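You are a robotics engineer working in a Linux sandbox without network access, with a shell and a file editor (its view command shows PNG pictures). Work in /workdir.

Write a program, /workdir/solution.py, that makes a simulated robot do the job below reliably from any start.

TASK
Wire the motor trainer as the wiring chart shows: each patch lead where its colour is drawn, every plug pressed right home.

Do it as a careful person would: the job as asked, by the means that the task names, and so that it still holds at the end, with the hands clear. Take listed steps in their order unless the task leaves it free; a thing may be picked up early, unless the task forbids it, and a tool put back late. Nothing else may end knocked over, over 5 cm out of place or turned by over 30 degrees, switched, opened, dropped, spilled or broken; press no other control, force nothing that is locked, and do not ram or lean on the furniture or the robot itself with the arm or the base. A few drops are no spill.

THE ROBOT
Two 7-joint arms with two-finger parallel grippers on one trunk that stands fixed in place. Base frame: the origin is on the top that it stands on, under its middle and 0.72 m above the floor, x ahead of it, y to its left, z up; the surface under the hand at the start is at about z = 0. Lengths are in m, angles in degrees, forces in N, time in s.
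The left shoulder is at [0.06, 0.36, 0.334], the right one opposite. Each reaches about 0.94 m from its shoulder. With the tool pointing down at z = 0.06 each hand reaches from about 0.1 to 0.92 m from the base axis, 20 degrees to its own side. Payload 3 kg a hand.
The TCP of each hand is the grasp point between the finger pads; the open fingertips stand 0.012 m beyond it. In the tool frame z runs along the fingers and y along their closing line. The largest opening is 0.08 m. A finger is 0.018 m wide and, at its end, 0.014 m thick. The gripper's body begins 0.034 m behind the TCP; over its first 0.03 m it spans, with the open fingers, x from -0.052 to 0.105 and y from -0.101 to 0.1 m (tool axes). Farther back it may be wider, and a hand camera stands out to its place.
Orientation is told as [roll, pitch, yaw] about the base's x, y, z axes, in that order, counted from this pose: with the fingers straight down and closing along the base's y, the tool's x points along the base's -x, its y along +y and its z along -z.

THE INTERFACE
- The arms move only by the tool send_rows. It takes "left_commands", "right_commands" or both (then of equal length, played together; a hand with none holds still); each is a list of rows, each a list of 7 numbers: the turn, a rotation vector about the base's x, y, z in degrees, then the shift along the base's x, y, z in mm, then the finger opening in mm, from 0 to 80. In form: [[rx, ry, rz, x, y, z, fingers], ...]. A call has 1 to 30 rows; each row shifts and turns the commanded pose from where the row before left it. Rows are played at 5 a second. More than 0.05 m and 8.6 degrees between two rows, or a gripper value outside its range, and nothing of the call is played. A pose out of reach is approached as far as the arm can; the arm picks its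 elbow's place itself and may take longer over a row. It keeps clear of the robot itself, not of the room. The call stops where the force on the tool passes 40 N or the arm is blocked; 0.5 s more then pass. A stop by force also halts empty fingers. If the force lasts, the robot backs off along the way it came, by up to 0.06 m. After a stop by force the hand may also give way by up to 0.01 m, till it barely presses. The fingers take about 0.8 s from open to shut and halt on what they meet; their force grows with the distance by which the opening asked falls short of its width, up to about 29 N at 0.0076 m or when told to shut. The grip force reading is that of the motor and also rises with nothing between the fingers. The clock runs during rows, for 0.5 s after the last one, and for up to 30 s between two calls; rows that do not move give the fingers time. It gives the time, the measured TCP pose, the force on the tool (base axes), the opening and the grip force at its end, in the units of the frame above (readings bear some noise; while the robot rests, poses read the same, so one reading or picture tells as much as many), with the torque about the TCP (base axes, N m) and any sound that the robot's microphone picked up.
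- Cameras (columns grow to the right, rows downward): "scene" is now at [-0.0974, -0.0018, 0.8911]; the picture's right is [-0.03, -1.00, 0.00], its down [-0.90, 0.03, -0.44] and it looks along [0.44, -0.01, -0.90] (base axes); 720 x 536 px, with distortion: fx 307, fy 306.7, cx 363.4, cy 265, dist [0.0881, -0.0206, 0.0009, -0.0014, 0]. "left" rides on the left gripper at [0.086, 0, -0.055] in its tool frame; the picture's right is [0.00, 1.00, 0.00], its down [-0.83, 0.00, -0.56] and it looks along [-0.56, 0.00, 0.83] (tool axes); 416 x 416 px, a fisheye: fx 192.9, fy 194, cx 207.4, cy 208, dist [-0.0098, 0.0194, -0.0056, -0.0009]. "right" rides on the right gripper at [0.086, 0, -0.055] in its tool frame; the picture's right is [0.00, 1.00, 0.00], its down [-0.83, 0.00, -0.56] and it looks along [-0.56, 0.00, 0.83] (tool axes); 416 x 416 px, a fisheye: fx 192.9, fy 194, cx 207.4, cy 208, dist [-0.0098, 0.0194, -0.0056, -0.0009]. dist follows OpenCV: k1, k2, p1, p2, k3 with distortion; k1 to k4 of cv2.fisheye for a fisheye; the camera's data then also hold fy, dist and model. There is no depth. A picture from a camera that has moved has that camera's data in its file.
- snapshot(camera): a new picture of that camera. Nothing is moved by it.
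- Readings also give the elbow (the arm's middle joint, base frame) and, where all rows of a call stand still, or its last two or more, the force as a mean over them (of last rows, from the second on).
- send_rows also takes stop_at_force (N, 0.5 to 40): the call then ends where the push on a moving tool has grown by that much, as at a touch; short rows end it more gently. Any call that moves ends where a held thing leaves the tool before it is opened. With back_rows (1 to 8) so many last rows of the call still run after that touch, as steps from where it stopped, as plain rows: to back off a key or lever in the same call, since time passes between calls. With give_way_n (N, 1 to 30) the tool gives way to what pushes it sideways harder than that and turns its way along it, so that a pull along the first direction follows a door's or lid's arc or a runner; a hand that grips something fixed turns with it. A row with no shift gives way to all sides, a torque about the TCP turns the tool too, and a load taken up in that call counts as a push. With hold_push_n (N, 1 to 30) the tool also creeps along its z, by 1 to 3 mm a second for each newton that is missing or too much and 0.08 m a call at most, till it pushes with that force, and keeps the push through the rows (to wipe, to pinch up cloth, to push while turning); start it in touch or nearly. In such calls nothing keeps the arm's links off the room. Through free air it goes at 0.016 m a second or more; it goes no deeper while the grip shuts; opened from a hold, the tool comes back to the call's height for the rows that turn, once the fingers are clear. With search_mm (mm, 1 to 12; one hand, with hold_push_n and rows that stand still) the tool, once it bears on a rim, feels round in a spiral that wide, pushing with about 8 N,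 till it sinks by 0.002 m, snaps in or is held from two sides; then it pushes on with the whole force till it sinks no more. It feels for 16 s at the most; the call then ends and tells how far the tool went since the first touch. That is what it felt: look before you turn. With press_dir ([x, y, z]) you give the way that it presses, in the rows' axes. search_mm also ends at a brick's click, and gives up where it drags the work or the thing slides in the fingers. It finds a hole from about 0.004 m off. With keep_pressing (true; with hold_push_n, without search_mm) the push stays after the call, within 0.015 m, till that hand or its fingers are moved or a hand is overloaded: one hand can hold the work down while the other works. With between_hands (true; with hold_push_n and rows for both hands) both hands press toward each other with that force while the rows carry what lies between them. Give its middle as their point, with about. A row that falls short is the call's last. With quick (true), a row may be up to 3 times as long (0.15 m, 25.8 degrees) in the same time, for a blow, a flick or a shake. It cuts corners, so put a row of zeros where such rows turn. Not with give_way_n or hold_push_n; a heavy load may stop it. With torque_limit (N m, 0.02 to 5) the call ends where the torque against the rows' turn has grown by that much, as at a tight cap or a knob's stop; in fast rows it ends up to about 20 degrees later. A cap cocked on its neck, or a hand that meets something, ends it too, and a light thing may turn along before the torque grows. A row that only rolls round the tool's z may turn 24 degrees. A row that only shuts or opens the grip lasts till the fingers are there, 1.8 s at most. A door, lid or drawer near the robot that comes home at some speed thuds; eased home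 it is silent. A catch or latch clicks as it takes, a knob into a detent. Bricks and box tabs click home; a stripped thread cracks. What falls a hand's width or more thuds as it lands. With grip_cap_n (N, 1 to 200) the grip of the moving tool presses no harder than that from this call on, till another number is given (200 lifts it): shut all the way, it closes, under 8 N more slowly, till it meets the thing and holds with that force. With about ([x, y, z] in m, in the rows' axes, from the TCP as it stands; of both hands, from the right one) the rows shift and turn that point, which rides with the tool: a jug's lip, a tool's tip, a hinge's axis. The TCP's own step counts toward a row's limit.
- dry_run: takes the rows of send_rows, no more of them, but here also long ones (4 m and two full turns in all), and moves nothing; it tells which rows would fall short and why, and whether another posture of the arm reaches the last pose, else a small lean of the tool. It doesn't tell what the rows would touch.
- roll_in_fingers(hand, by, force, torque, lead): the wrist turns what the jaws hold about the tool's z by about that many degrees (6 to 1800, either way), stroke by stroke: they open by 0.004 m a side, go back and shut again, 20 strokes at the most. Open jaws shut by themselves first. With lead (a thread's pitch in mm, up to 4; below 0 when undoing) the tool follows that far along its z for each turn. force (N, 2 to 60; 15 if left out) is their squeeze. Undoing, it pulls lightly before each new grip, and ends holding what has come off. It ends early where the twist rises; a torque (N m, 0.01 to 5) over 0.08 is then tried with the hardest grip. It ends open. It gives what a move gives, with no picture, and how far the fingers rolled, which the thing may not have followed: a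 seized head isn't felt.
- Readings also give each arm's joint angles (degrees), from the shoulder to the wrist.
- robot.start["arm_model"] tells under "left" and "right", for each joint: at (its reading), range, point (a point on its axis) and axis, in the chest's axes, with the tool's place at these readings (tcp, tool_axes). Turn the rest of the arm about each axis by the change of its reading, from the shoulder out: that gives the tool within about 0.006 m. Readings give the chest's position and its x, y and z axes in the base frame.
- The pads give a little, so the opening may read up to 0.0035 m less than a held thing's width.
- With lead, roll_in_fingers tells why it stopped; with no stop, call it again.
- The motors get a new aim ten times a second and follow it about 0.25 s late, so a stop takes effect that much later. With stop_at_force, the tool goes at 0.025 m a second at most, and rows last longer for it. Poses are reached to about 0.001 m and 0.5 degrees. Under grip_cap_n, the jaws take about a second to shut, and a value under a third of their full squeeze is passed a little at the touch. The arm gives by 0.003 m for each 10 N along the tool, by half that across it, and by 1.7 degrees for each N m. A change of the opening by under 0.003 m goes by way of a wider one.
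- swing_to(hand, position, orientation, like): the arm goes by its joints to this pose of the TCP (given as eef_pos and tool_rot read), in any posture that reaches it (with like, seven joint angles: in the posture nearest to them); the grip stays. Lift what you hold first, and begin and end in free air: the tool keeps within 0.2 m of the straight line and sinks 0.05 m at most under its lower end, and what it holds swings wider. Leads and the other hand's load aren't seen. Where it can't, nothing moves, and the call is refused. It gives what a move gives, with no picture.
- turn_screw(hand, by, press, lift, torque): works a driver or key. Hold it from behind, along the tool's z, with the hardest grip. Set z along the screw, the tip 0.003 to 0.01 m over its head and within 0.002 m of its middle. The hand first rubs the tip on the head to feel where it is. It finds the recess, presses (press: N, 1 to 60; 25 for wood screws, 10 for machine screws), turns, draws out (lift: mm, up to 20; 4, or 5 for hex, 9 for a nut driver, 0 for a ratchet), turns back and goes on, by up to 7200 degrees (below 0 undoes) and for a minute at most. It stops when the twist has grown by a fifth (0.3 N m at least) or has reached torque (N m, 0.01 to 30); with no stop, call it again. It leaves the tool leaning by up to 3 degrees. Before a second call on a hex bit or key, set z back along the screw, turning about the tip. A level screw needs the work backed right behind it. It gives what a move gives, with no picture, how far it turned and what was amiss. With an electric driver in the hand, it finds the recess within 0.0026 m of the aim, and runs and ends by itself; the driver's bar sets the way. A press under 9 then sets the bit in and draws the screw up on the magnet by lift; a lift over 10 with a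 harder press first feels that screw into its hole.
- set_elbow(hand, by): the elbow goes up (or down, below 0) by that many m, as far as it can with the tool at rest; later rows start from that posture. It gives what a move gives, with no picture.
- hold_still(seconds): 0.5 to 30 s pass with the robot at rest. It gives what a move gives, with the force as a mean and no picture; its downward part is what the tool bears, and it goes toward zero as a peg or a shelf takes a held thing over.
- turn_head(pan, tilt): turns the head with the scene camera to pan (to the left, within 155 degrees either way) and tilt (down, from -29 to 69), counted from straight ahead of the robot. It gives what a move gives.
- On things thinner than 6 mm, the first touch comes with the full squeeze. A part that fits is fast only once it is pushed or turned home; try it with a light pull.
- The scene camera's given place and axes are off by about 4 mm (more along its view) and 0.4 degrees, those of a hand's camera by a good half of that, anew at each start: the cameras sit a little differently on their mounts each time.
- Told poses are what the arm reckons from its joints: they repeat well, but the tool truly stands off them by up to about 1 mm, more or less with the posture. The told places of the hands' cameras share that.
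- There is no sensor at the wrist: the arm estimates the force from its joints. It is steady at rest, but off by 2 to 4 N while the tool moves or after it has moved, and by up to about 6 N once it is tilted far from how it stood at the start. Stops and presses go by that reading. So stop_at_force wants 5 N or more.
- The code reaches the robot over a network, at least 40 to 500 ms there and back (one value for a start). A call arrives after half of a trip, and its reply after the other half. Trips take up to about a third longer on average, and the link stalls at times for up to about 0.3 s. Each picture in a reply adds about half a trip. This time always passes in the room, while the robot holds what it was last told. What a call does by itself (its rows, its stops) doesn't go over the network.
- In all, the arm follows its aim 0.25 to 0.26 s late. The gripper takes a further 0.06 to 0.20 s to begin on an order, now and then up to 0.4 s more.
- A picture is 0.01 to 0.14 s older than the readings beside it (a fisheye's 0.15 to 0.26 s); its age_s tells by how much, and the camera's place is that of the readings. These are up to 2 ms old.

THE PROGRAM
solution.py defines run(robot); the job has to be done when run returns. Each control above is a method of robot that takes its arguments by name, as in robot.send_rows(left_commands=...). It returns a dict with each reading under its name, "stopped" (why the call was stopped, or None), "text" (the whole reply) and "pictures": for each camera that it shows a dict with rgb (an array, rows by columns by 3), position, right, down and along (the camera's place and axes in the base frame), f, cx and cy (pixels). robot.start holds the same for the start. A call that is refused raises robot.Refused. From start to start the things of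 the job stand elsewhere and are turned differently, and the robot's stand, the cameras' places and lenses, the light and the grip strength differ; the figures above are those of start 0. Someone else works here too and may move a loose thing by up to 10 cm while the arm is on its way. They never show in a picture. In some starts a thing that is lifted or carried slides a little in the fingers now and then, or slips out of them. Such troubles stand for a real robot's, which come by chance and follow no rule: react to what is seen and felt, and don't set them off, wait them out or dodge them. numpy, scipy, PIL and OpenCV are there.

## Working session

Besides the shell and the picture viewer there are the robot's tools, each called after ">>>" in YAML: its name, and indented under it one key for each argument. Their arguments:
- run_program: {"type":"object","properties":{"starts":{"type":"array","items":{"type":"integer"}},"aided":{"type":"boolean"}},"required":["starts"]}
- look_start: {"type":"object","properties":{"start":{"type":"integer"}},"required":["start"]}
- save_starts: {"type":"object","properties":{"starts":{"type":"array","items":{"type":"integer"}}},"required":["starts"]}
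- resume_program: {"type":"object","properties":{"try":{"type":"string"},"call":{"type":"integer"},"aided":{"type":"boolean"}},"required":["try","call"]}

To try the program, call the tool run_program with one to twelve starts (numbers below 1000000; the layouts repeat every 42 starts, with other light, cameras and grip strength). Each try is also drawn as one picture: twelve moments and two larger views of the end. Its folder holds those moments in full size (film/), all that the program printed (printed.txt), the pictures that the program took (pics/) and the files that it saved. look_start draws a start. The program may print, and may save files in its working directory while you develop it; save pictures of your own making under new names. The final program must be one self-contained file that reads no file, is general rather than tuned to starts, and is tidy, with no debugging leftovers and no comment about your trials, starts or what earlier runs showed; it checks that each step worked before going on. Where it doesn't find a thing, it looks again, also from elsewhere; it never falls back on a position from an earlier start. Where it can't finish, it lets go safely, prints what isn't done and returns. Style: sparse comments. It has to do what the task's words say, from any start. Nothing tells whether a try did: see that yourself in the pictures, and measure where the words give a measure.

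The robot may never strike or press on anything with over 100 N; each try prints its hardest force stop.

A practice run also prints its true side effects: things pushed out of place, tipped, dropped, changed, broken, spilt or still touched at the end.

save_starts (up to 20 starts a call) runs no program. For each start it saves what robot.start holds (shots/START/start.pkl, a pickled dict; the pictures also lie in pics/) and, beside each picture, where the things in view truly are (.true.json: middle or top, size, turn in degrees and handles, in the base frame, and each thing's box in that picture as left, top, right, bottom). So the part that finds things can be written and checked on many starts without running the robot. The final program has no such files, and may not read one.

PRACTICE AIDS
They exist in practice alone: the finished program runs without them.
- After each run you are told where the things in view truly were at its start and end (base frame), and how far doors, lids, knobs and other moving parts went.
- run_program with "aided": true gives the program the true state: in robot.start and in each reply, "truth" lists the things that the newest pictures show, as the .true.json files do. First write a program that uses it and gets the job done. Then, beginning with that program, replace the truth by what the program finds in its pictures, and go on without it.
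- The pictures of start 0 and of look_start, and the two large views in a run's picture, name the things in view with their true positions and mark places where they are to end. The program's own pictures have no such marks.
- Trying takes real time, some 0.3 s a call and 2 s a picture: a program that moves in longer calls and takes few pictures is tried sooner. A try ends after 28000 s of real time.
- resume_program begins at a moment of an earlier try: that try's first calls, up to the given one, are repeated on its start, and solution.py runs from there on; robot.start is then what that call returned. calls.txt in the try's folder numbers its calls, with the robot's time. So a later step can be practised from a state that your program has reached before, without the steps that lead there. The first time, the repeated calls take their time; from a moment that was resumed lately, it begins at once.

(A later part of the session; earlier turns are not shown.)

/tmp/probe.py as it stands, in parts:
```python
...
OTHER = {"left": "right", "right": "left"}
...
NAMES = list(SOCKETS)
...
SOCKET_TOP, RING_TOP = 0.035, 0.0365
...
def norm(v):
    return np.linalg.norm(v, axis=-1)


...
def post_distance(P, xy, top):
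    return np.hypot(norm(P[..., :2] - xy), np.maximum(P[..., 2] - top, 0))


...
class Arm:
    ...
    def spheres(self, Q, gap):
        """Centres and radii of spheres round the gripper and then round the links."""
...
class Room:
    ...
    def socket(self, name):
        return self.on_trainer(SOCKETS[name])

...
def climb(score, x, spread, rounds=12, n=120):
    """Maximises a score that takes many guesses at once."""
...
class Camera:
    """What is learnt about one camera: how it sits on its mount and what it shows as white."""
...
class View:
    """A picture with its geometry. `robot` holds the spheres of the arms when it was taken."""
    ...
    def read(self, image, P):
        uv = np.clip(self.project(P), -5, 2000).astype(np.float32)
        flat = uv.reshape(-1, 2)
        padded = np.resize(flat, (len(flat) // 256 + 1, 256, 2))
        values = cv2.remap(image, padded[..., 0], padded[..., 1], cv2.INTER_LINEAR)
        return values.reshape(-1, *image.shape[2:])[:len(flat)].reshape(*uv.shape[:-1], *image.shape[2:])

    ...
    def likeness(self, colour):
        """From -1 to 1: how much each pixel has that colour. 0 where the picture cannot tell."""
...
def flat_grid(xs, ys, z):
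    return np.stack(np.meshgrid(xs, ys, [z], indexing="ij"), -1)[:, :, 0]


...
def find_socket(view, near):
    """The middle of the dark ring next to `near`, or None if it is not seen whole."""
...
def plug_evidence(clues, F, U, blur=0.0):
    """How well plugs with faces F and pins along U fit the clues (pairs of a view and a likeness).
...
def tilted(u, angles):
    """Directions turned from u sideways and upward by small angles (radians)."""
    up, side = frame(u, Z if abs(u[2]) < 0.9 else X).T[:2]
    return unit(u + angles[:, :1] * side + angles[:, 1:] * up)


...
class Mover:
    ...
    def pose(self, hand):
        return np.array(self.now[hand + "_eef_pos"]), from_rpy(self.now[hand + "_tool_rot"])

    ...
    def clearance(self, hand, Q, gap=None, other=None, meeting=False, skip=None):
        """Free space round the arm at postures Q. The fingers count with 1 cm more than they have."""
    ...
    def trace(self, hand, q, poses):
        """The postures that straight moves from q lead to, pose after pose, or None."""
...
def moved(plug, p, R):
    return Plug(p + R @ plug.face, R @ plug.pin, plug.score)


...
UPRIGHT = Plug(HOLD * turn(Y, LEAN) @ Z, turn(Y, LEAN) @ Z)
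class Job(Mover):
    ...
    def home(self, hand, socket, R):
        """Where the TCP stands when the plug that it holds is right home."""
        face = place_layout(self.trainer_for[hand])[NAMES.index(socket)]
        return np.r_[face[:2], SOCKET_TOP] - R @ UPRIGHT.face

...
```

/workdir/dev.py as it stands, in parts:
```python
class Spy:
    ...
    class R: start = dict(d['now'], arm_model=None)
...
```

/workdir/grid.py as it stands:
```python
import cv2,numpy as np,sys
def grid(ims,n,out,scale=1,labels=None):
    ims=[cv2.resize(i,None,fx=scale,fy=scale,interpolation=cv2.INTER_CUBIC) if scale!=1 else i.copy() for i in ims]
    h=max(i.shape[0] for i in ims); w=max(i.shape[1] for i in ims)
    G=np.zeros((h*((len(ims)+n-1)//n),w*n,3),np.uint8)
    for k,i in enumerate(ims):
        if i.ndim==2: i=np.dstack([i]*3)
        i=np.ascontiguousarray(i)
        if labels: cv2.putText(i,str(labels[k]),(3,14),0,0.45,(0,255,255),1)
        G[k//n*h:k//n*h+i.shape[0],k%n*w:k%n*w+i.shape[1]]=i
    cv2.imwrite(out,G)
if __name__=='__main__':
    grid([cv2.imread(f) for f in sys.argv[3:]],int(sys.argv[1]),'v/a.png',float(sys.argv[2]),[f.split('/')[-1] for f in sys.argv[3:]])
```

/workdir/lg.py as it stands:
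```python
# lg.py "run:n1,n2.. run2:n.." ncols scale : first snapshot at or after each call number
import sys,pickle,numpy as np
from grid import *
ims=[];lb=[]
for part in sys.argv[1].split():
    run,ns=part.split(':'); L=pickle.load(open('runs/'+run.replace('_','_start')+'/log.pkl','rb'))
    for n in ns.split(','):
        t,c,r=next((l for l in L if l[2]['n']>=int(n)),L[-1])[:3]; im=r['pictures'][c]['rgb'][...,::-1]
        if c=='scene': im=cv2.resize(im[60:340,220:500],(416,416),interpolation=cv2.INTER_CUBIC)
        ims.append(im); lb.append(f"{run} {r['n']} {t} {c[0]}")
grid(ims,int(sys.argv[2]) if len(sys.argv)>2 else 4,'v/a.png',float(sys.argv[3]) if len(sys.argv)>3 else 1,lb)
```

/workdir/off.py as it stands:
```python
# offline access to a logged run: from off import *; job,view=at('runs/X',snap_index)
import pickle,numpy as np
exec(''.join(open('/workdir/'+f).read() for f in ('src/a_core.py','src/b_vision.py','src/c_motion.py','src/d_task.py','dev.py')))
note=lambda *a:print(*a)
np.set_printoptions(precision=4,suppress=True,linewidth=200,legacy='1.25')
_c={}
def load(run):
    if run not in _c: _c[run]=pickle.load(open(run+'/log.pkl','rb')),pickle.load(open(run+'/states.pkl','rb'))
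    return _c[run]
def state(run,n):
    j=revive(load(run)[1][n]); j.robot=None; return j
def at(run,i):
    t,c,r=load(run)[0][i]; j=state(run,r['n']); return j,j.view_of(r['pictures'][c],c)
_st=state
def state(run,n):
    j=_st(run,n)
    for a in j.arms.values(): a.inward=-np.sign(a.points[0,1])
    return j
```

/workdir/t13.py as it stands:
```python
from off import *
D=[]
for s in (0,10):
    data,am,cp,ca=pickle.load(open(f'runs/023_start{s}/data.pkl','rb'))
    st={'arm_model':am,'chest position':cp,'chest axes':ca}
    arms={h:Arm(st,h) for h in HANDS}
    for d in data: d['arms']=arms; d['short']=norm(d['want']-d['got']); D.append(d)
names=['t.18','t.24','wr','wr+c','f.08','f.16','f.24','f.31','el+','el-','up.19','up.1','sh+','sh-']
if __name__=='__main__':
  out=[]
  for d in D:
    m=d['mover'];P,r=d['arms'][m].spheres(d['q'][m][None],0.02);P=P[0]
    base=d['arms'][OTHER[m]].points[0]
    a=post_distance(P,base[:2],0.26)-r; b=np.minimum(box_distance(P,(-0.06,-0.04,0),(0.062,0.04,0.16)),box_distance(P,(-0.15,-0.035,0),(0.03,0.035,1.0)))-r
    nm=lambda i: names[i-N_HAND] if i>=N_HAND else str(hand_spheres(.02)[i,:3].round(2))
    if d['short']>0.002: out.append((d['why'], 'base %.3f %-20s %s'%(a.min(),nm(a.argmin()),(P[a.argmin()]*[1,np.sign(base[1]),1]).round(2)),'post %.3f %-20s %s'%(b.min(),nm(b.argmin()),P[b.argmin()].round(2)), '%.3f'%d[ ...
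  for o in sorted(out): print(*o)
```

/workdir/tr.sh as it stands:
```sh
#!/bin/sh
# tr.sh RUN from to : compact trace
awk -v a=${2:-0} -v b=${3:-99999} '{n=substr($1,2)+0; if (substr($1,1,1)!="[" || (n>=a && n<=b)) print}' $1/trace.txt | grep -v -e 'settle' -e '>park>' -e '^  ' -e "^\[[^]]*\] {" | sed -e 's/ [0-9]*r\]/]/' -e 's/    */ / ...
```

```bash
cd /workdir
python3 - <<'EOF'
from t13 import *
for top in (0.1,0.13,0.15,0.17,0.2):
    v=[]
    for d in D:
        if d['short']<=0.002 or d['why']!='robot': continue
        m=d['mover'];P,r=d['arms'][m].spheres(d['q'][m][None],0.02);P=P[0]
        base=d['arms'][OTHER[m]].points[0]
        v.append((post_distance(P,base[:2],top)-r).min())
    print(top,np.percentile(v,[0,10,25,50,75,90,100]))
EOF
cat > t14.py <<'EOF'
from off import *
import sys,re
for run in sys.argv[1:]:
    T=open(run+'/trace.txt').read().split('\n')
    L=load(run)[0]
    for i,(t,c,r) in enumerate(L):
        if not t.endswith('insert') and not t.endswith('insert>press'): continue
        j,v=at(run,i); p,R=j.pose(c)
        plug=moved(UPRIGHT,p,R); name=min(NAMES,key=lambda n:norm((j.room.socket(n)-plug.face)[:2]))
        colour=[k for k,w in j.wiring.items() if name in w][0]
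        v.dark[:]=0; v.depth[:]=9
        clues=[(v,v.likeness(colour))]
        def un(x): 
            U=tilted(plug.pin,x[:,2:]*[0,1]*0); return plug.face+x[:,:1]*plug.pin+x[:,1:2]*R[:,1],U
        x,_=climb(lambda x:plug_evidence(clues,*un(x))[0],np.zeros(4),[0.002,0.001,.01,.01],8,80)
        tot,most=plug_evidence(clues,*un(x[None]))
        sh=[]
        for l in T:
            m=re.match(r'\[(\d+) .*\] short \[(.*)\] (\w+)',l)
            if m and r['n']<=int(m.group(1))<=r['n']+4: sh.append('%.1f%s'%(1000*float(m.group(2).split()[2]),'*' if m.group(3) not in('False','0') else ''))
        ring=find_socket(v,np.r_[j.home(c,name,R)[:2]+(R@UPRIGHT.face)[:2],RING_TOP])
        print(run[-7:],r['n'],c[0],'%-5s %-6s'%(name,colour),'out %.1f side %.1f fit %.2f'%(1000*x[0],1000*x[1],tot[0]/most[0]),'short',*sh)
EOF
python3 t14.py runs/021_start{23,10,8,2}
```

```text
0.1 [0.0993 0.1051 0.1085 0.1111 0.1145 0.1173 0.1248]
0.13 [0.0914 0.0988 0.1017 0.1056 0.1071 0.1087 0.1144]
0.15 [0.0847 0.0969 0.0987 0.1024 0.1051 0.1076 0.1144]
0.17 [0.0783 0.0909 0.0981 0.1007 0.1045 0.1067 0.1144]
0.2 [0.0706 0.0878 0.0971 0.1007 0.1045 0.1065 0.1144]
start23 73 r M2    blue   out -2.0 side -0.1 fit 0.82 short 0.4*
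start23 109 l A     blue   out 0.5 side 0.5 fit 0.77 short 1.6* 1.6
start23 150 l +12   red    out -0.6 side -0.5 fit 0.80 short 1.3* 1.3
start23 217 r V+    red    out -3.0 side 0.5 fit 0.73 short -1.0*
start23 255 l M1    green  out -1.2 side 1.3 fit 0.54 short 1.2* 1.2
start23 293 l B     green  out -0.3 side 0.8 fit 0.69 short 14.3 3.3
start23 300 l B     green  out -1.0 side 0.6 fit 0.73 short 0.7*
start23 337 r 0 V   black  out -1.0 side -0.1 fit 0.69 short 0.1*
start23 379 r GND   black  out -1.5 side -0.7 fit 0.73 short 2.2* 1.7
start23 419 r ENC   orange out -3.2 side -0.0 fit 0.82 short -1.0*
start23 454 l COUNT orange out -1.2 side -0.0 fit 0.66 short 3.3 3.1
start23 460 l COUNT orange out -1.1 side -0.2 fit 0.69 short 3.7 3.2*
start23 498 r PWM   yellow out -1.9 side 0.6 fit 0.85 short 3.1 2.6*
start23 537 r IN    yellow out -1.5 side 0.3 fit 0.75 short -0.7*
start10 69 l +12   red    out -1.7 side 0.7 fit 0.82 short 14.3
start10 138 r V+    red    out -2.2 side 0.3 fit 0.89 short -1.2*
start10 179 r M2    blue   out -0.1 side 0.0 fit 0.85 short 0.8*
start10 236 l A     blue   out -1.0 side 1.7 fit 0.67 short 15.5
start10 277 l 0 V   black  out -0.6 side 1.4 fit 0.72 short 0.7*
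start10 311 r GND   black  out -0.9 side -0.3 fit 0.51 short 3.3* 2.5
start10 365 l PWM   yellow out -2.3 side 1.6 fit 0.81 short -0.5*
start10 403 l IN    yellow out -2.0 side 1.2 fit 0.76 short 15.5
start10 459 r M1    green  out 0.7 side 0.5 fit 0.74 short 4.0* 1.4
start10 501 l B     green  out -5.1 side -0.8 fit 0.58 short -0.3*
_start8 69 l 0 V   black  out -0.8 side 1.2 fit 0.73 short 0.1*
_start8 105 r GND   black  out 0.6 side -0.3 fit 0.63 short 1.0* 1.0
_start8 144 l +12   red    out -0.5 side 0.9 fit 0.85 short 15.6 1.3*
_start8 200 r V+    red    out -1.0 side -0.2 fit 0.84 short -0.2*
_start8 237 l M2    blue   out -1.3 side -0.1 fit 0.73 short 0.0*
_start8 275 l A     blue   out -2.8 side 0.7 fit 0.77 short -0.8*
_start8 338 r ENC   orange out -1.7 side 0.1 fit 0.88 short -1.1*
_start8 388 r COUNT orange out -1.1 side -0.4 fit 0.86 short -0.8*
_start2 72 r M2    blue   out -1.1 side -0.3 fit 0.81 short 0.7*
_start2 106 l A     blue   out 1.9 side 0.8 fit 0.83 short 2.6* 2.5
_start2 147 l +12   red    out 1.8 side -0.9 fit 0.84 short 17.3 1.9
_start2 184 r V+    red    out -1.1 side 0.5 fit 0.62 short -0.2*
_start2 223 r ENC   orange out -2.8 side 0.3 fit 0.84 short -1.5*
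_start2 260 r COUNT orange out -3.1 side 0.6 fit 0.70 short -1.2*
_start2 299 r PWM   yellow out -2.8 side 0.6 fit 0.72 short 1.7 -1.5*
_start2 372 l IN    yellow out 0.1 side 0.1 fit 0.81 short 3.4* 3.0
_start2 410 r 0 V   black  out -2.8 side 0.9 fit 0.70 short -2.0*
_start2 448 r GND   black  out 0.9 side 0.8 fit 0.64 short 0.3*
_start2 632 r M1    green  out -1.0 side 0.2 fit 0.76 short 1.2* 1.2
_start2 668 l B     green  out -0.9 side 0.9 fit 0.69 short 4.7 4.2
_start2 674 l B     green  out -0.1 side 1.3 fit 0.71 short 1.3* 1.3
```

```bash
cd /workdir && python3 - <<'EOF'
import pickle
L=pickle.load(open('runs/021_start2/log.pkl','rb'))
print([(r['n'],t.split('>')[-1][:6]+c[0]) for t,c,r in L if 100<r['n']<700])
EOF
python3 lg.py "021_2:113,453,456,461,471,481,522,533,555,568,600,610" 4 0.8
```

```text
[(106, 'insertl'), (113, 'let_gol'), (116, 'surveyl'), (124, 'pickr'), (135, 'hand_ol'), (147, 'insertl'), (155, 'let_gol'), (158, 'surveyl'), (162, 'pickl'), (173, 'hand_or'), (184, 'insertr'), (190, 'let_gor'), (193, 'surveyr'), (200, 'pickl'), (211, 'hand_or'), (223, 'insertr'), (229, 'let_gor'), (232, 'surveyr'), (239, 'pickl'), (250, 'hand_or'), (260, 'insertr'), (266, 'let_gor'), (272, 'surveyl'), (275, 'pickl'), (286, 'hand_or'), (299, 'insertr'), (306, 'let_gor'), (309, 'surveyr'), (315, 'pickl'), (319, 'pickl'), (323, 'pickl'), (337, 'let_gol'), (345, 'surveyr'), (349, 'pickr'), (360, 'hand_ol'), (372, 'insertl'), (379, 'let_gol'), (382, 'surveyl'), (386, 'pickl'), (397, 'hand_or'), (410, 'insertr'), (416, 'let_gor'), (419, 'surveyr'), (425, 'pickl'), (437, 'hand_or'), (448, 'insertr'), (454, 'let_gor'), (457, 'surveyr'), (461, 'pickr'), (472, 'hand_ol'), (483, 'surveyr'), (486, 'surveyr'), (490, 'surveyr'), (493, 'surveyr'), (496, 'surveyr'), (503, 'surveyl'),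 (506, 'surveyl'), (509, 'surveyl'), (513, 'pickl'), (524, 'hand_or'), (535, 'surveyl'), (538, 'surveyl'), (545, 'pickr'), (557, 'hand_ol'), (570, 'surveyr'), (573, 'surveyr'), (576, 'surveyr'), (579, 'surveyr'), (582, 'surveyr'), (585, 'surveyr'), (588, 'surveyr'), (591, 'surveyr'), (594, 'surveyr'), (597, 'surveyr'), (605, 'surveyl'), (609, 'pickl'), (620, 'hand_or'), (632, 'insertr'), (639, 'let_gor'), (642, 'surveyr'), (646, 'pickr'), (657, 'hand_ol'), (668, 'insertl'), (674, 'insertl'), (681, 'let_gol'), (684, 'inspecl'), (687, 'inspecl'), (690, 'inspecl')]
```

View /workdir/v/a.png

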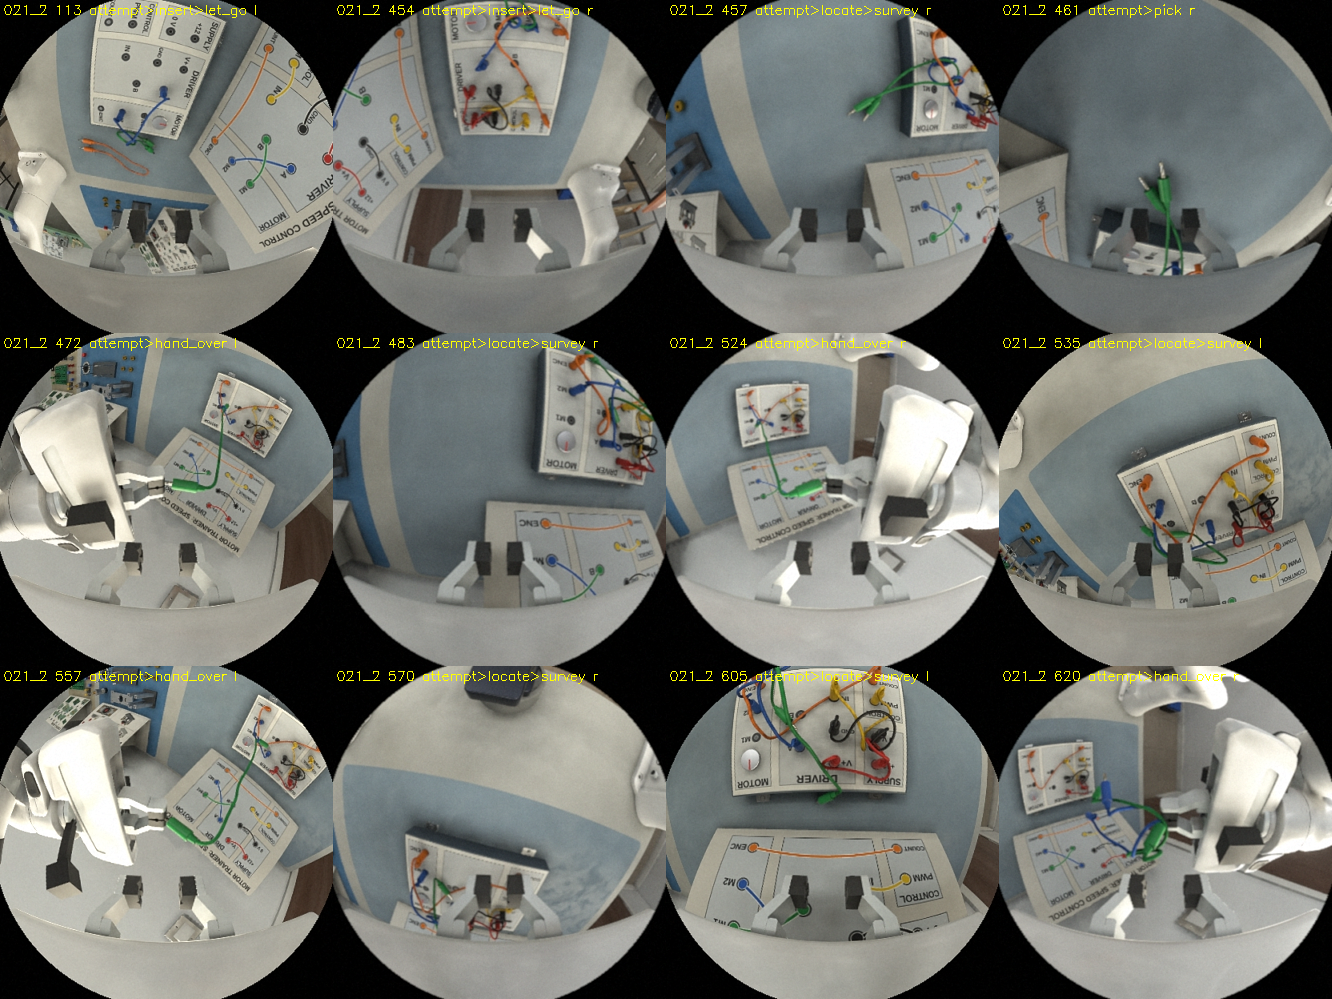

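```bash
cd /workdir && python3 lg.py "021_2:34,38,41,45,52,72,78,81,85,93,106,113" 4 0.8; ./tr.sh runs/021_start2 38 113 120 | grep -v -e snap -e hand_over | cut -c1-130 | head -50
```

```text
[38 58s] ===== blue
[39 60s] attempt>locate>survey>swing r [0.4584, -0.1202, 0.1653] [-11, 11, -2] F [-1.9, -0.5, 0.4] gap 0.0799 
[41 60s] blue [(([ 0.337 , -0.1344,  0.0058]), ([-0.9968,  0.0788,  0.0113]), 0.77), (([ 0.3347, -0.1635,  0.0067]), ([-
[41 60s] cost 1.6989248894607343 M2
[44 68s] attempt>pick>grip l [0.2083, 0.8939, 0.4128] [-2, 4, 61] F [1.3, 0.1, -0.1] gap 0.015 
[45 72s] attempt>pick>swing l [0.4608, 0.2318, 0.3514] [9, -12, 11] F [0.0, 1.5, -1.7] gap 0.015 
[46 74s] attempt>pick>swing l [0.3253, -0.1625, 0.0734] [0, 2, -7] F [-0.3, 0.1, 0.2] gap 0.015 
[49 76s] attempt>pick>line l [0.3249, -0.1622, 0.0352] [0, 4, -7] F [1.9, 0.5, -0.4] gap 0.0099 
[50 78s] attempt>pick>line l [0.3236, -0.1617, 0.0138] [0, 4, -7] F [0.8, 0.5, 0.3] gap 0.0099 
[51 79s] attempt>pick>grip l [0.3232, -0.1615, 0.0137] [0, 4, -7] F [0.6, 0.3, 0.5] gap 0.0025 
[52 80s] attempt>pick>line l [0.326, -0.1617, 0.0537] [0, 4, -7] F [0.1, 0.6, -0.1] gap 0.0025 
[53 83s] attempt>pick>rise>line l [0.3254, -0.1616, 0.4396] [0, 4, -7] F [0.6, 0.1, -0.1] gap 0.0025 
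[59 92s] in hand [0.0006 0.0022 0.0648] 0.6671413373808283
[59 92s] roll 90
[68 112s] attempt>insert>trail>swing r [0.4849, -0.3193, 0.4401] [0, -15, -150] F [-2.0, 0.7, -0.2] gap 0.0109 
[69 118s] attempt>insert>trail>through r [0.3547, -0.0931, 0.1258] [0, -15, -150] F [-1.8, -0.4, 1.0] gap 0.0109 
[70 120s] attempt>insert>trail>through r [0.3376, -0.064, 0.1365] [0, -15, -150] F [-0.7, 0.1, -0.6] gap 0.0109 
[71 121s] attempt>insert>line r [0.3376, -0.065, 0.0859] [0, -15, -150] F [-2.5, 0.9, 2.3] gap 0.0109 
[73 123s] short [ 0.0002 -0.0001  0.0007] True
[74 125s] attempt>insert>let_go>grip r [0.3374, -0.0643, 0.0566] [0, -15, -150] F [-2.2, 1.7, 2.3] gap 0.0199 
[75 126s] attempt>insert>let_go>line r [0.3371, -0.0645, 0.0974] [0, -15, -150] F [-2.2, 0.1, 0.1] gap 0.0199 
[76 128s] attempt>insert>let_go>rise>line r [0.3369, -0.0652, 0.2654] [0, -15, -150] F [-0.3, 0.9, -1.4] gap 0.0199 
[78 128s] ===== blue
[79 134s] attempt>locate>survey>swing r [0.5301, -0.2788, 0.1827] [-1, 2, -21] F [-0.6, 1.5, 0.8] gap 0.0199 
[81 135s] blue [(([ 0.4159, -0.224 ,  0.0059]), ([ 0.786 , -0.6182,  0.0053]), 0.64)]
[81 135s] cost 1.272069753600712 A
[82 137s] attempt>pick>grip r [0.5301, -0.2786, 0.1827] [-1, 2, -21] F [-0.8, 1.5, 1.2] gap 0.0218 
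[83 141s] attempt>pick>swing r [0.4249, -0.2311, 0.0735] [0, 1, 142] F [-0.8, 0.0, 0.8] gap 0.0218 
[86 143s] attempt>pick>line r [0.4243, -0.2302, 0.0357] [0, 1, 141] F [-0.9, 0.4, 3.1] gap 0.0218 
[87 144s] attempt>pick>line r [0.425, -0.2311, 0.0141] [0, 1, 141] F [-1.4, 1.6, 1.4] gap 0.0218 
[88 146s] attempt>pick>grip r [0.425, -0.2311, 0.014] [0, 1, 141] F [-1.6, 1.0, 0.7] gap 0.0025 
[89 147s] attempt>pick>line r [0.4238, -0.2308, 0.054] [0, 1, 141] F [-2.1, 1.1, -0.3] gap 0.0025 
[90 148s] attempt>pick>rise>line r [0.4237, -0.2309, 0.11] [0, 1, 141] F [-2.6, 3.4, 0.3] gap 0.0025 
[96 157s] in hand [0.0006 0.0017 0.0446] 0.8780027171615504
[96 157s] roll -90
[104 172s] attempt>insert>go_over>swing l [0.4035, -0.0018, 0.1358] [0, -15, -75] F [0.1, -0.1, -0.5] gap 0.0111 
[105 173s] attempt>insert>line l [0.4039, -0.0018, 0.0845] [0, -15, -75] F [0.0, 0.7, -0.5] gap 0.0111 
[107 176s] attempt>insert>press>line l [0.4034, -0.0022, 0.0586] [0, -15, -75] F [-1.8, -0.7, 0.1] gap 0.0109 heard: sna
[107 176s] short [-0.0007 -0.0008  0.0026] True
[108 177s] attempt>insert>press>line l [0.4033, -0.002, 0.0585] [0, -15, -75] F [-1.3, -1.7, 0.8] gap 0.0108 the force o
[108 177s] short [-0.0008 -0.0006  0.0025] 0
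[109 178s] attempt>insert>let_go>grip l [0.4043, -0.0021, 0.0588] [0, -15, -75] F [0.1, -0.3, -1.0] gap 0.0197 
[110 179s] attempt>insert>let_go>line l [0.4039, -0.0012, 0.0984] [0, -15, -75] F [1.5, 0.0, -1.3] gap 0.0197 
[111 181s] attempt>insert>let_go>rise>line l [0.4045, -0.0014, 0.2654] [0, -15, -75] F [1.0, 1.7, -0.3] gap 0.0197 
[113 181s] ===== red
TypeError: can't multiply sequence by non-int of type 'numpy.bool'
```

View /workdir/v/a.png

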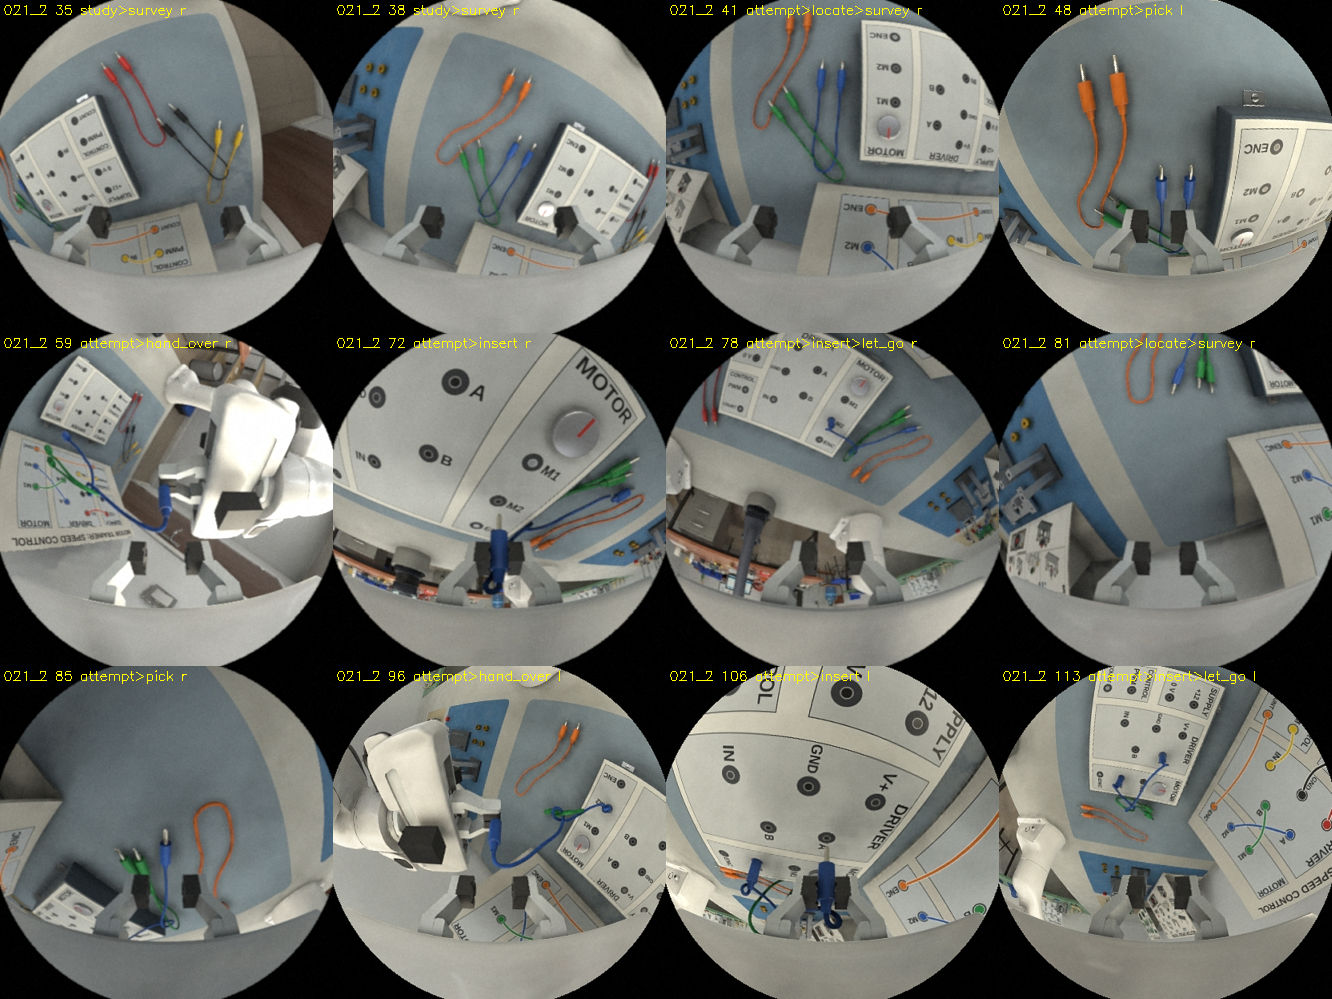

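```bash
cd /workdir && for s in 2 8 10 23 27; do grep -m2 "{'red': (" runs/021_start$s/trace.txt | cut -c1-200 | sed 's/np.int64//g' | tail -1; grep -m1 "{'red': (" runs/021_start$s/trace.txt | cut -c1-220 | sed 's/np.int64//g'; done; python3 - <<'EOF'
from off import *
from grid import *
ims=[]
for s in (2,8,10,23,27):
    run=f'runs/021_start{s}'; L=load(run)[0]
    for i,(t,c,r) in enumerate(L):
        if t.startswith('study>survey'):
            j,v=at(run,i); side=np.sign(v.position[1]+ (v.axes[2]*0.25)[1]-0.02)
            G=flat_grid(np.arange(0.58,0.14,-0.001),np.arange(0.46,0.1,-0.001) if side>0 else np.arange(-0.05,-0.41,-0.001),0.003)
            ims.append(np.clip(v.read(v.rgb,G)[...,::-1]*1.3,0,255).astype(np.uint8))
grid(ims,5,'v/a.png',0.8)
EOF
```

```text
[78 128s 148r] {'red': (0, 0.06), 'orange': (0, 0.1), 'yellow': (0, 0.2), 'green': (0, 0.12), 'blue': (4, -0.79), 'black': (7, 0.32)}
[38 58s 49r] {'red': (0, 0.06), 'orange': (0, 0.1), 'yellow': (0, 0.2), 'green': (0, 0.12), 'blue': (0, 0.04), 'black': (1, 0.09)}
[75 122s 136r] {'red': (0, 0.12), 'orange': (0, 0.22), 'yellow': (0, 0.18), 'green': (0, 0.14), 'blue': (0, 0.12), 'black': (5, -0.75)}
[38 59s 53r] {'red': (0, 0.12), 'orange': (0, 0.22), 'yellow': (0, 0.18), 'green': (0, 0.14), 'blue': (0, 0.12), 'black': (1, 0.09)}
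[76 125s 128r] {'red': (0, -0.86), 'orange': (0, 0.2), 'yellow': (3, 0.19), 'green': (0, 0.11), 'blue': (0, 0.09), 'black': (1, 0.1)}
[38 60s 49r] {'red': (1, 0.07), 'orange': (0, 0.2), 'yellow': (0, 0.19), 'green': (0, 0.11), 'blue': (0, 0.09), 'black': (0, 0.1)}
[79 158s 168r] {'red': (0, 0.09), 'orange': (0, 0.11), 'yellow': (0, 0.21), 'green': (4, 0.17), 'blue': (2, -0.85), 'black': (16, 0.62)}
[38 70s 54r] {'red': (0, 0.09), 'orange': (0, 0.11), 'yellow': (0, 0.21), 'green': (0, 0.12), 'blue': (3, 0.07), 'black': (0, 0.12)}
[48 74s 59r] {'red': (1, 0.4), 'orange': (0, 0.21), 'yellow': (0, 0.15), 'green': (1, 0.14), 'blue': (0, 0.11), 'black': (9, 0.39)}
[38 56s 46r] {'red': (1, 0.1), 'orange': (0, 0.21), 'yellow': (0, 0.15), 'green': (1, 0.14), 'blue': (0, 0.11), 'black': (5, 0.17)}
```

View /workdir/v/a.png

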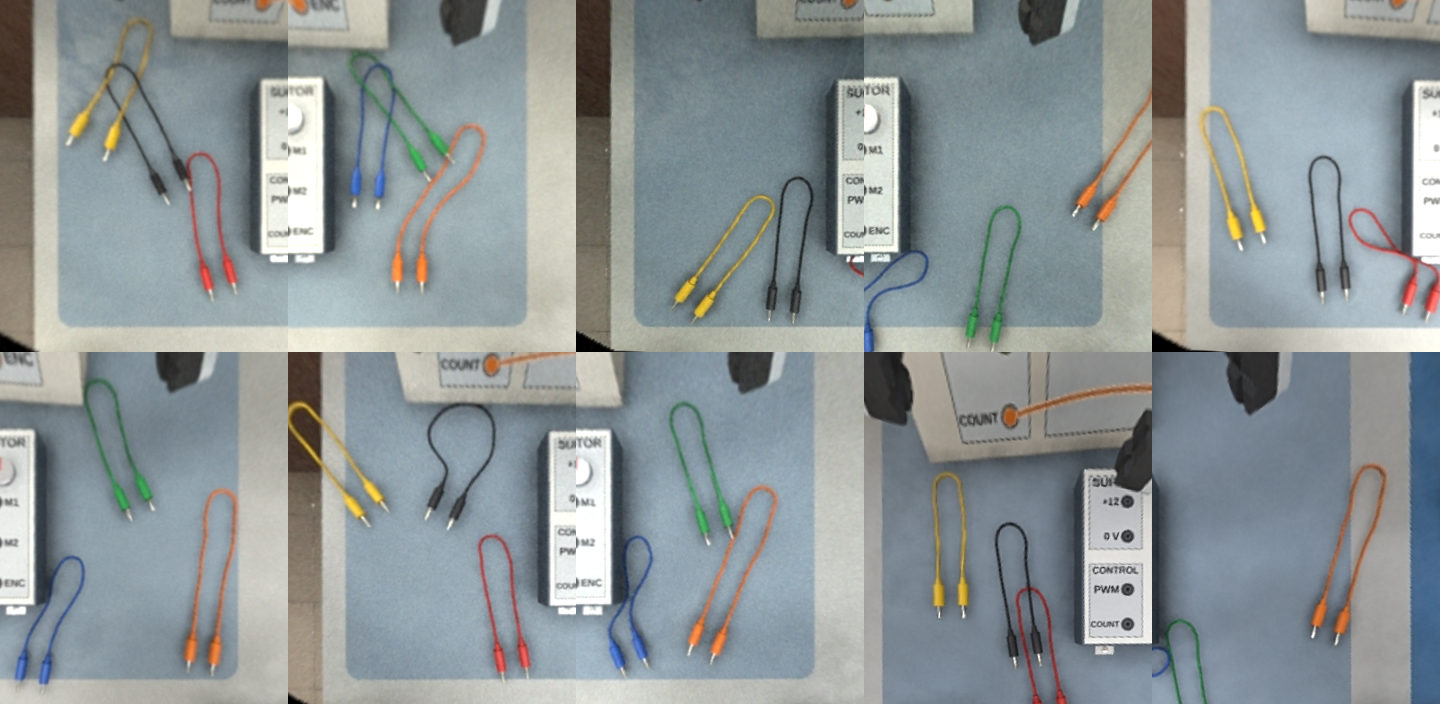

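```bash
cd /workdir && ls shots | tr '\n' ' '; python3 - <<'EOF'
from off import *
from grid import *
import glob
ims=[];lb=[]
for s in range(40):
    try: st=pickle.load(open(f'shots/{s}/start.pkl','rb'))
    except Exception as e: continue
    v=View(st['pictures']['scene'],Camera(),None)
    G=flat_grid(np.arange(0.58,0.1,-0.003),np.arange(0.5,-0.42,-0.003),0.003)
    im=v.read(v.rgb,G)[...,::-1]; im=im*(150/np.percentile(im,50))
    ims.append(np.clip(im,0,255).astype(np.uint8)); lb.append(str(s))
grid(ims,5,'v/a.png',1.0,lb)
EOF
```

```text
0 1 10 11 12 13 14 15 16 17 18 19 2 20 21 22 23 24 25 26 27 28 29 3 30 31 32 33 34 35 36 37 38 39 4 5 6 7 8 9 
```

View /workdir/v/a.png

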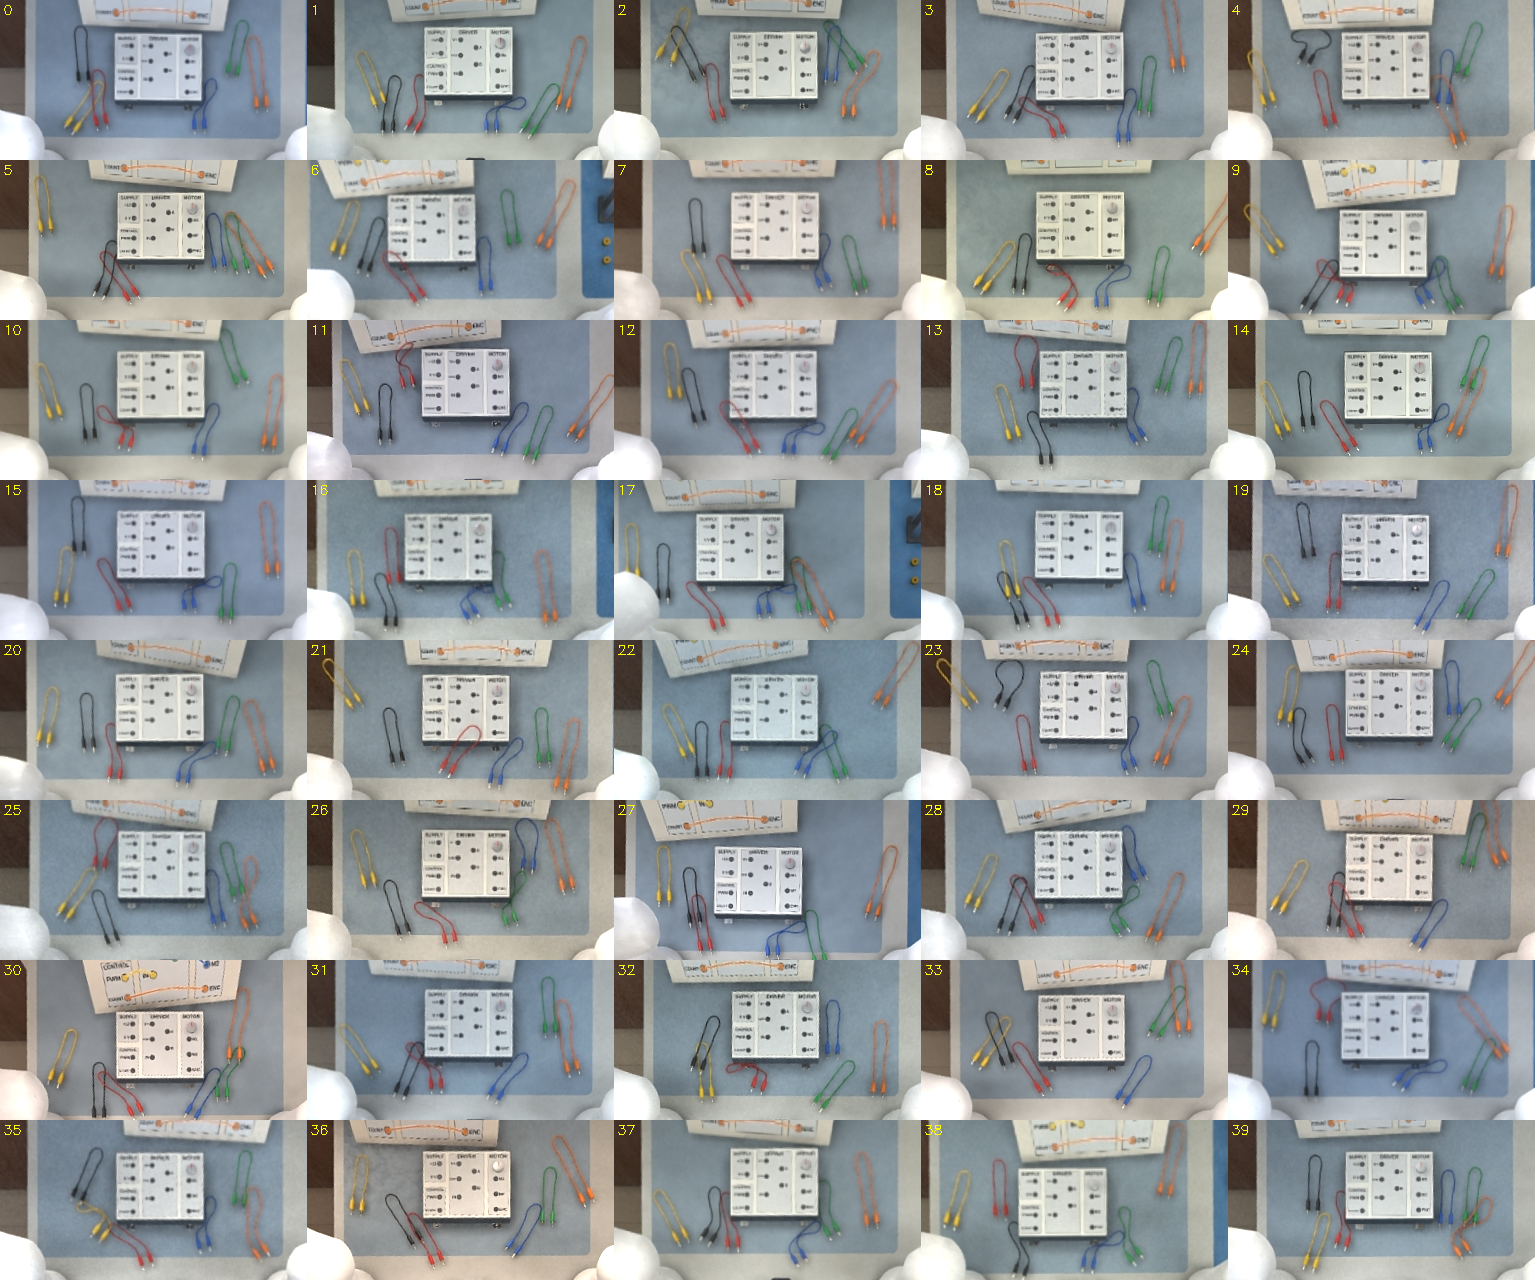

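```bash
cd /workdir
python3 lg.py "021_10:80,83,110,324,327 021_23:160,164,172,176,183 021_27:99 021_8:296,299,349,351,415" 4 0.8; for a in "10 78 85" "23 158 166" "23 171 183" "27 99 103" "8 290 299" "10 319 327"; do set -- $a; ./tr.sh runs/021_start$1 $2 $3 190 | grep -v -e snap -e survey -e Type | tail -6; echo; done
```

```text
[80 133s] attempt>pick>grip l [0.5046, 0.267, 0.1798] [-2, 2, -12] F [0.8, -0.6, 0.2] gap 0.0241 
[81 136s] attempt>pick>swing l [0.485, 0.2047, 0.0744] [0, 12, -130] F [-0.2, 2.1, 1.3] gap 0.0241 
[84 138s] attempt>pick>line l [0.4923, 0.2146, 0.037] [0, 15, -130] F [-1.8, 0.9, 0.3] gap 0.0241 
[85 139s] attempt>pick>line l [0.4919, 0.2146, 0.0214] [0, 15, -130] F [-0.3, 1.2, -1.8] gap 0.0241 the force on the tool changed by as much as was asked; the c
[85 139s] TROUBLE the fingers met something beside the red plug


[161 325s] attempt>pick>grip l [0.4163, 0.2233, 0.1757] [4, 6, -20] F [-0.5, 0.6, -0.2] gap 0.0238 
[162 327s] attempt>pick>swing l [0.3567, 0.2726, 0.0777] [0, 23, -101] F [0.0, 0.4, -0.7] gap 0.0238 
[165 330s] attempt>pick>line l [0.357, 0.2729, 0.0389] [0, 13, -101] F [-0.1, 0.3, 0.7] gap 0.0238 
[166 332s] attempt>pick>line l [0.3575, 0.2722, 0.0215] [0, 13, -101] F [0.3, 0.6, 0.1] gap 0.0238 the force on the tool changed by as much as was asked; the c
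[166 332s] TROUBLE the fingers met something beside the red plug


[181 362s] attempt>pick>grip l [0.3616, 0.2993, 0.0173] [0, 38, 78] F [-2.3, 1.0, 0.9] gap 0.0024 
[182 363s] attempt>pick>line l [0.3616, 0.3007, 0.0576] [0, 38, 78] F [-0.9, 1.1, -0.1] gap 0.0024 
[183 365s] attempt>pick>rise>line l [0.3614, 0.3004, 0.1099] [0, 38, 78] F [-1.8, -0.1, -0.1] gap 0.0024 
[183 365s] TROUBLE no place to lay the red plug
[183 365s] TROUBLE no place to lay the red plug


[101 170s] attempt>pick>line r [0.1917, 0.241, 0.0353] [0, -1, 9] F [-0.7, -2.3, -0.7] gap 0.0153 
[102 172s] attempt>pick>line r [0.1921, 0.2413, 0.0158] [0, -1, 9] F [-0.6, -3.1, 1.5] gap 0.0153 the force on the tool changed by as much as was asked; the 
[102 172s] TROUBLE the fingers met something beside the black plug
[103 174s] attempt>recover>withdraw>line r [0.1915, 0.2409, 0.0512] [0, -1, 9] F [0.2, -1.8, -1.2] gap 0.0153  right hand out of reach, approached as far as the arm can: row 2 (row 2: the ar
[103 174s] TROUBLE the right arm did not get where it was sent

[294 491s] cost 3.2135970544174652 PWM
[295 493s] attempt>pick>grip r [0.2666, 0.2676, 0.1758] [5, 6, -24] F [0.2, 0.4, 0.4] gap 0.0154 
[296 495s] attempt>pick>swing r [0.2818, 0.2652, 0.1913] [5, 6, -24] F [-1.1, -0.3, -2.2] gap 0.0154 
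[297 496s] attempt>pick>swing r [0.1997, 0.3367, 0.0765] [0, 27, -37] F [0.9, 0.6, -1.0] gap 0.0154 
[299 497s] TROUBLE no room to take the yellow plug


[321 511s] green [(([ 0.3784, -0.1925,  0.0058]), ([-0.962 , -0.2727,  0.0113]), 0.65), (([ 0.3856, -0.203 ,  0.0056]), ([-0.9932, -0.1166,  0.0024]), 0.61)]
[321 511s] cost 4.055260272658858 M1
[324 521s] attempt>pick>swing l [0.3735, 0.333, 0.2591] [35, 27, -53] F [1.9, 2.9, -1.6] gap 0.022 
[325 524s] attempt>pick>swing l [0.3624, -0.1967, 0.0774] [0, 31, -164] F [0.5, 5.2, 0.9] gap 0.022 
[327 525s] TROUBLE no room to take the green plug
```

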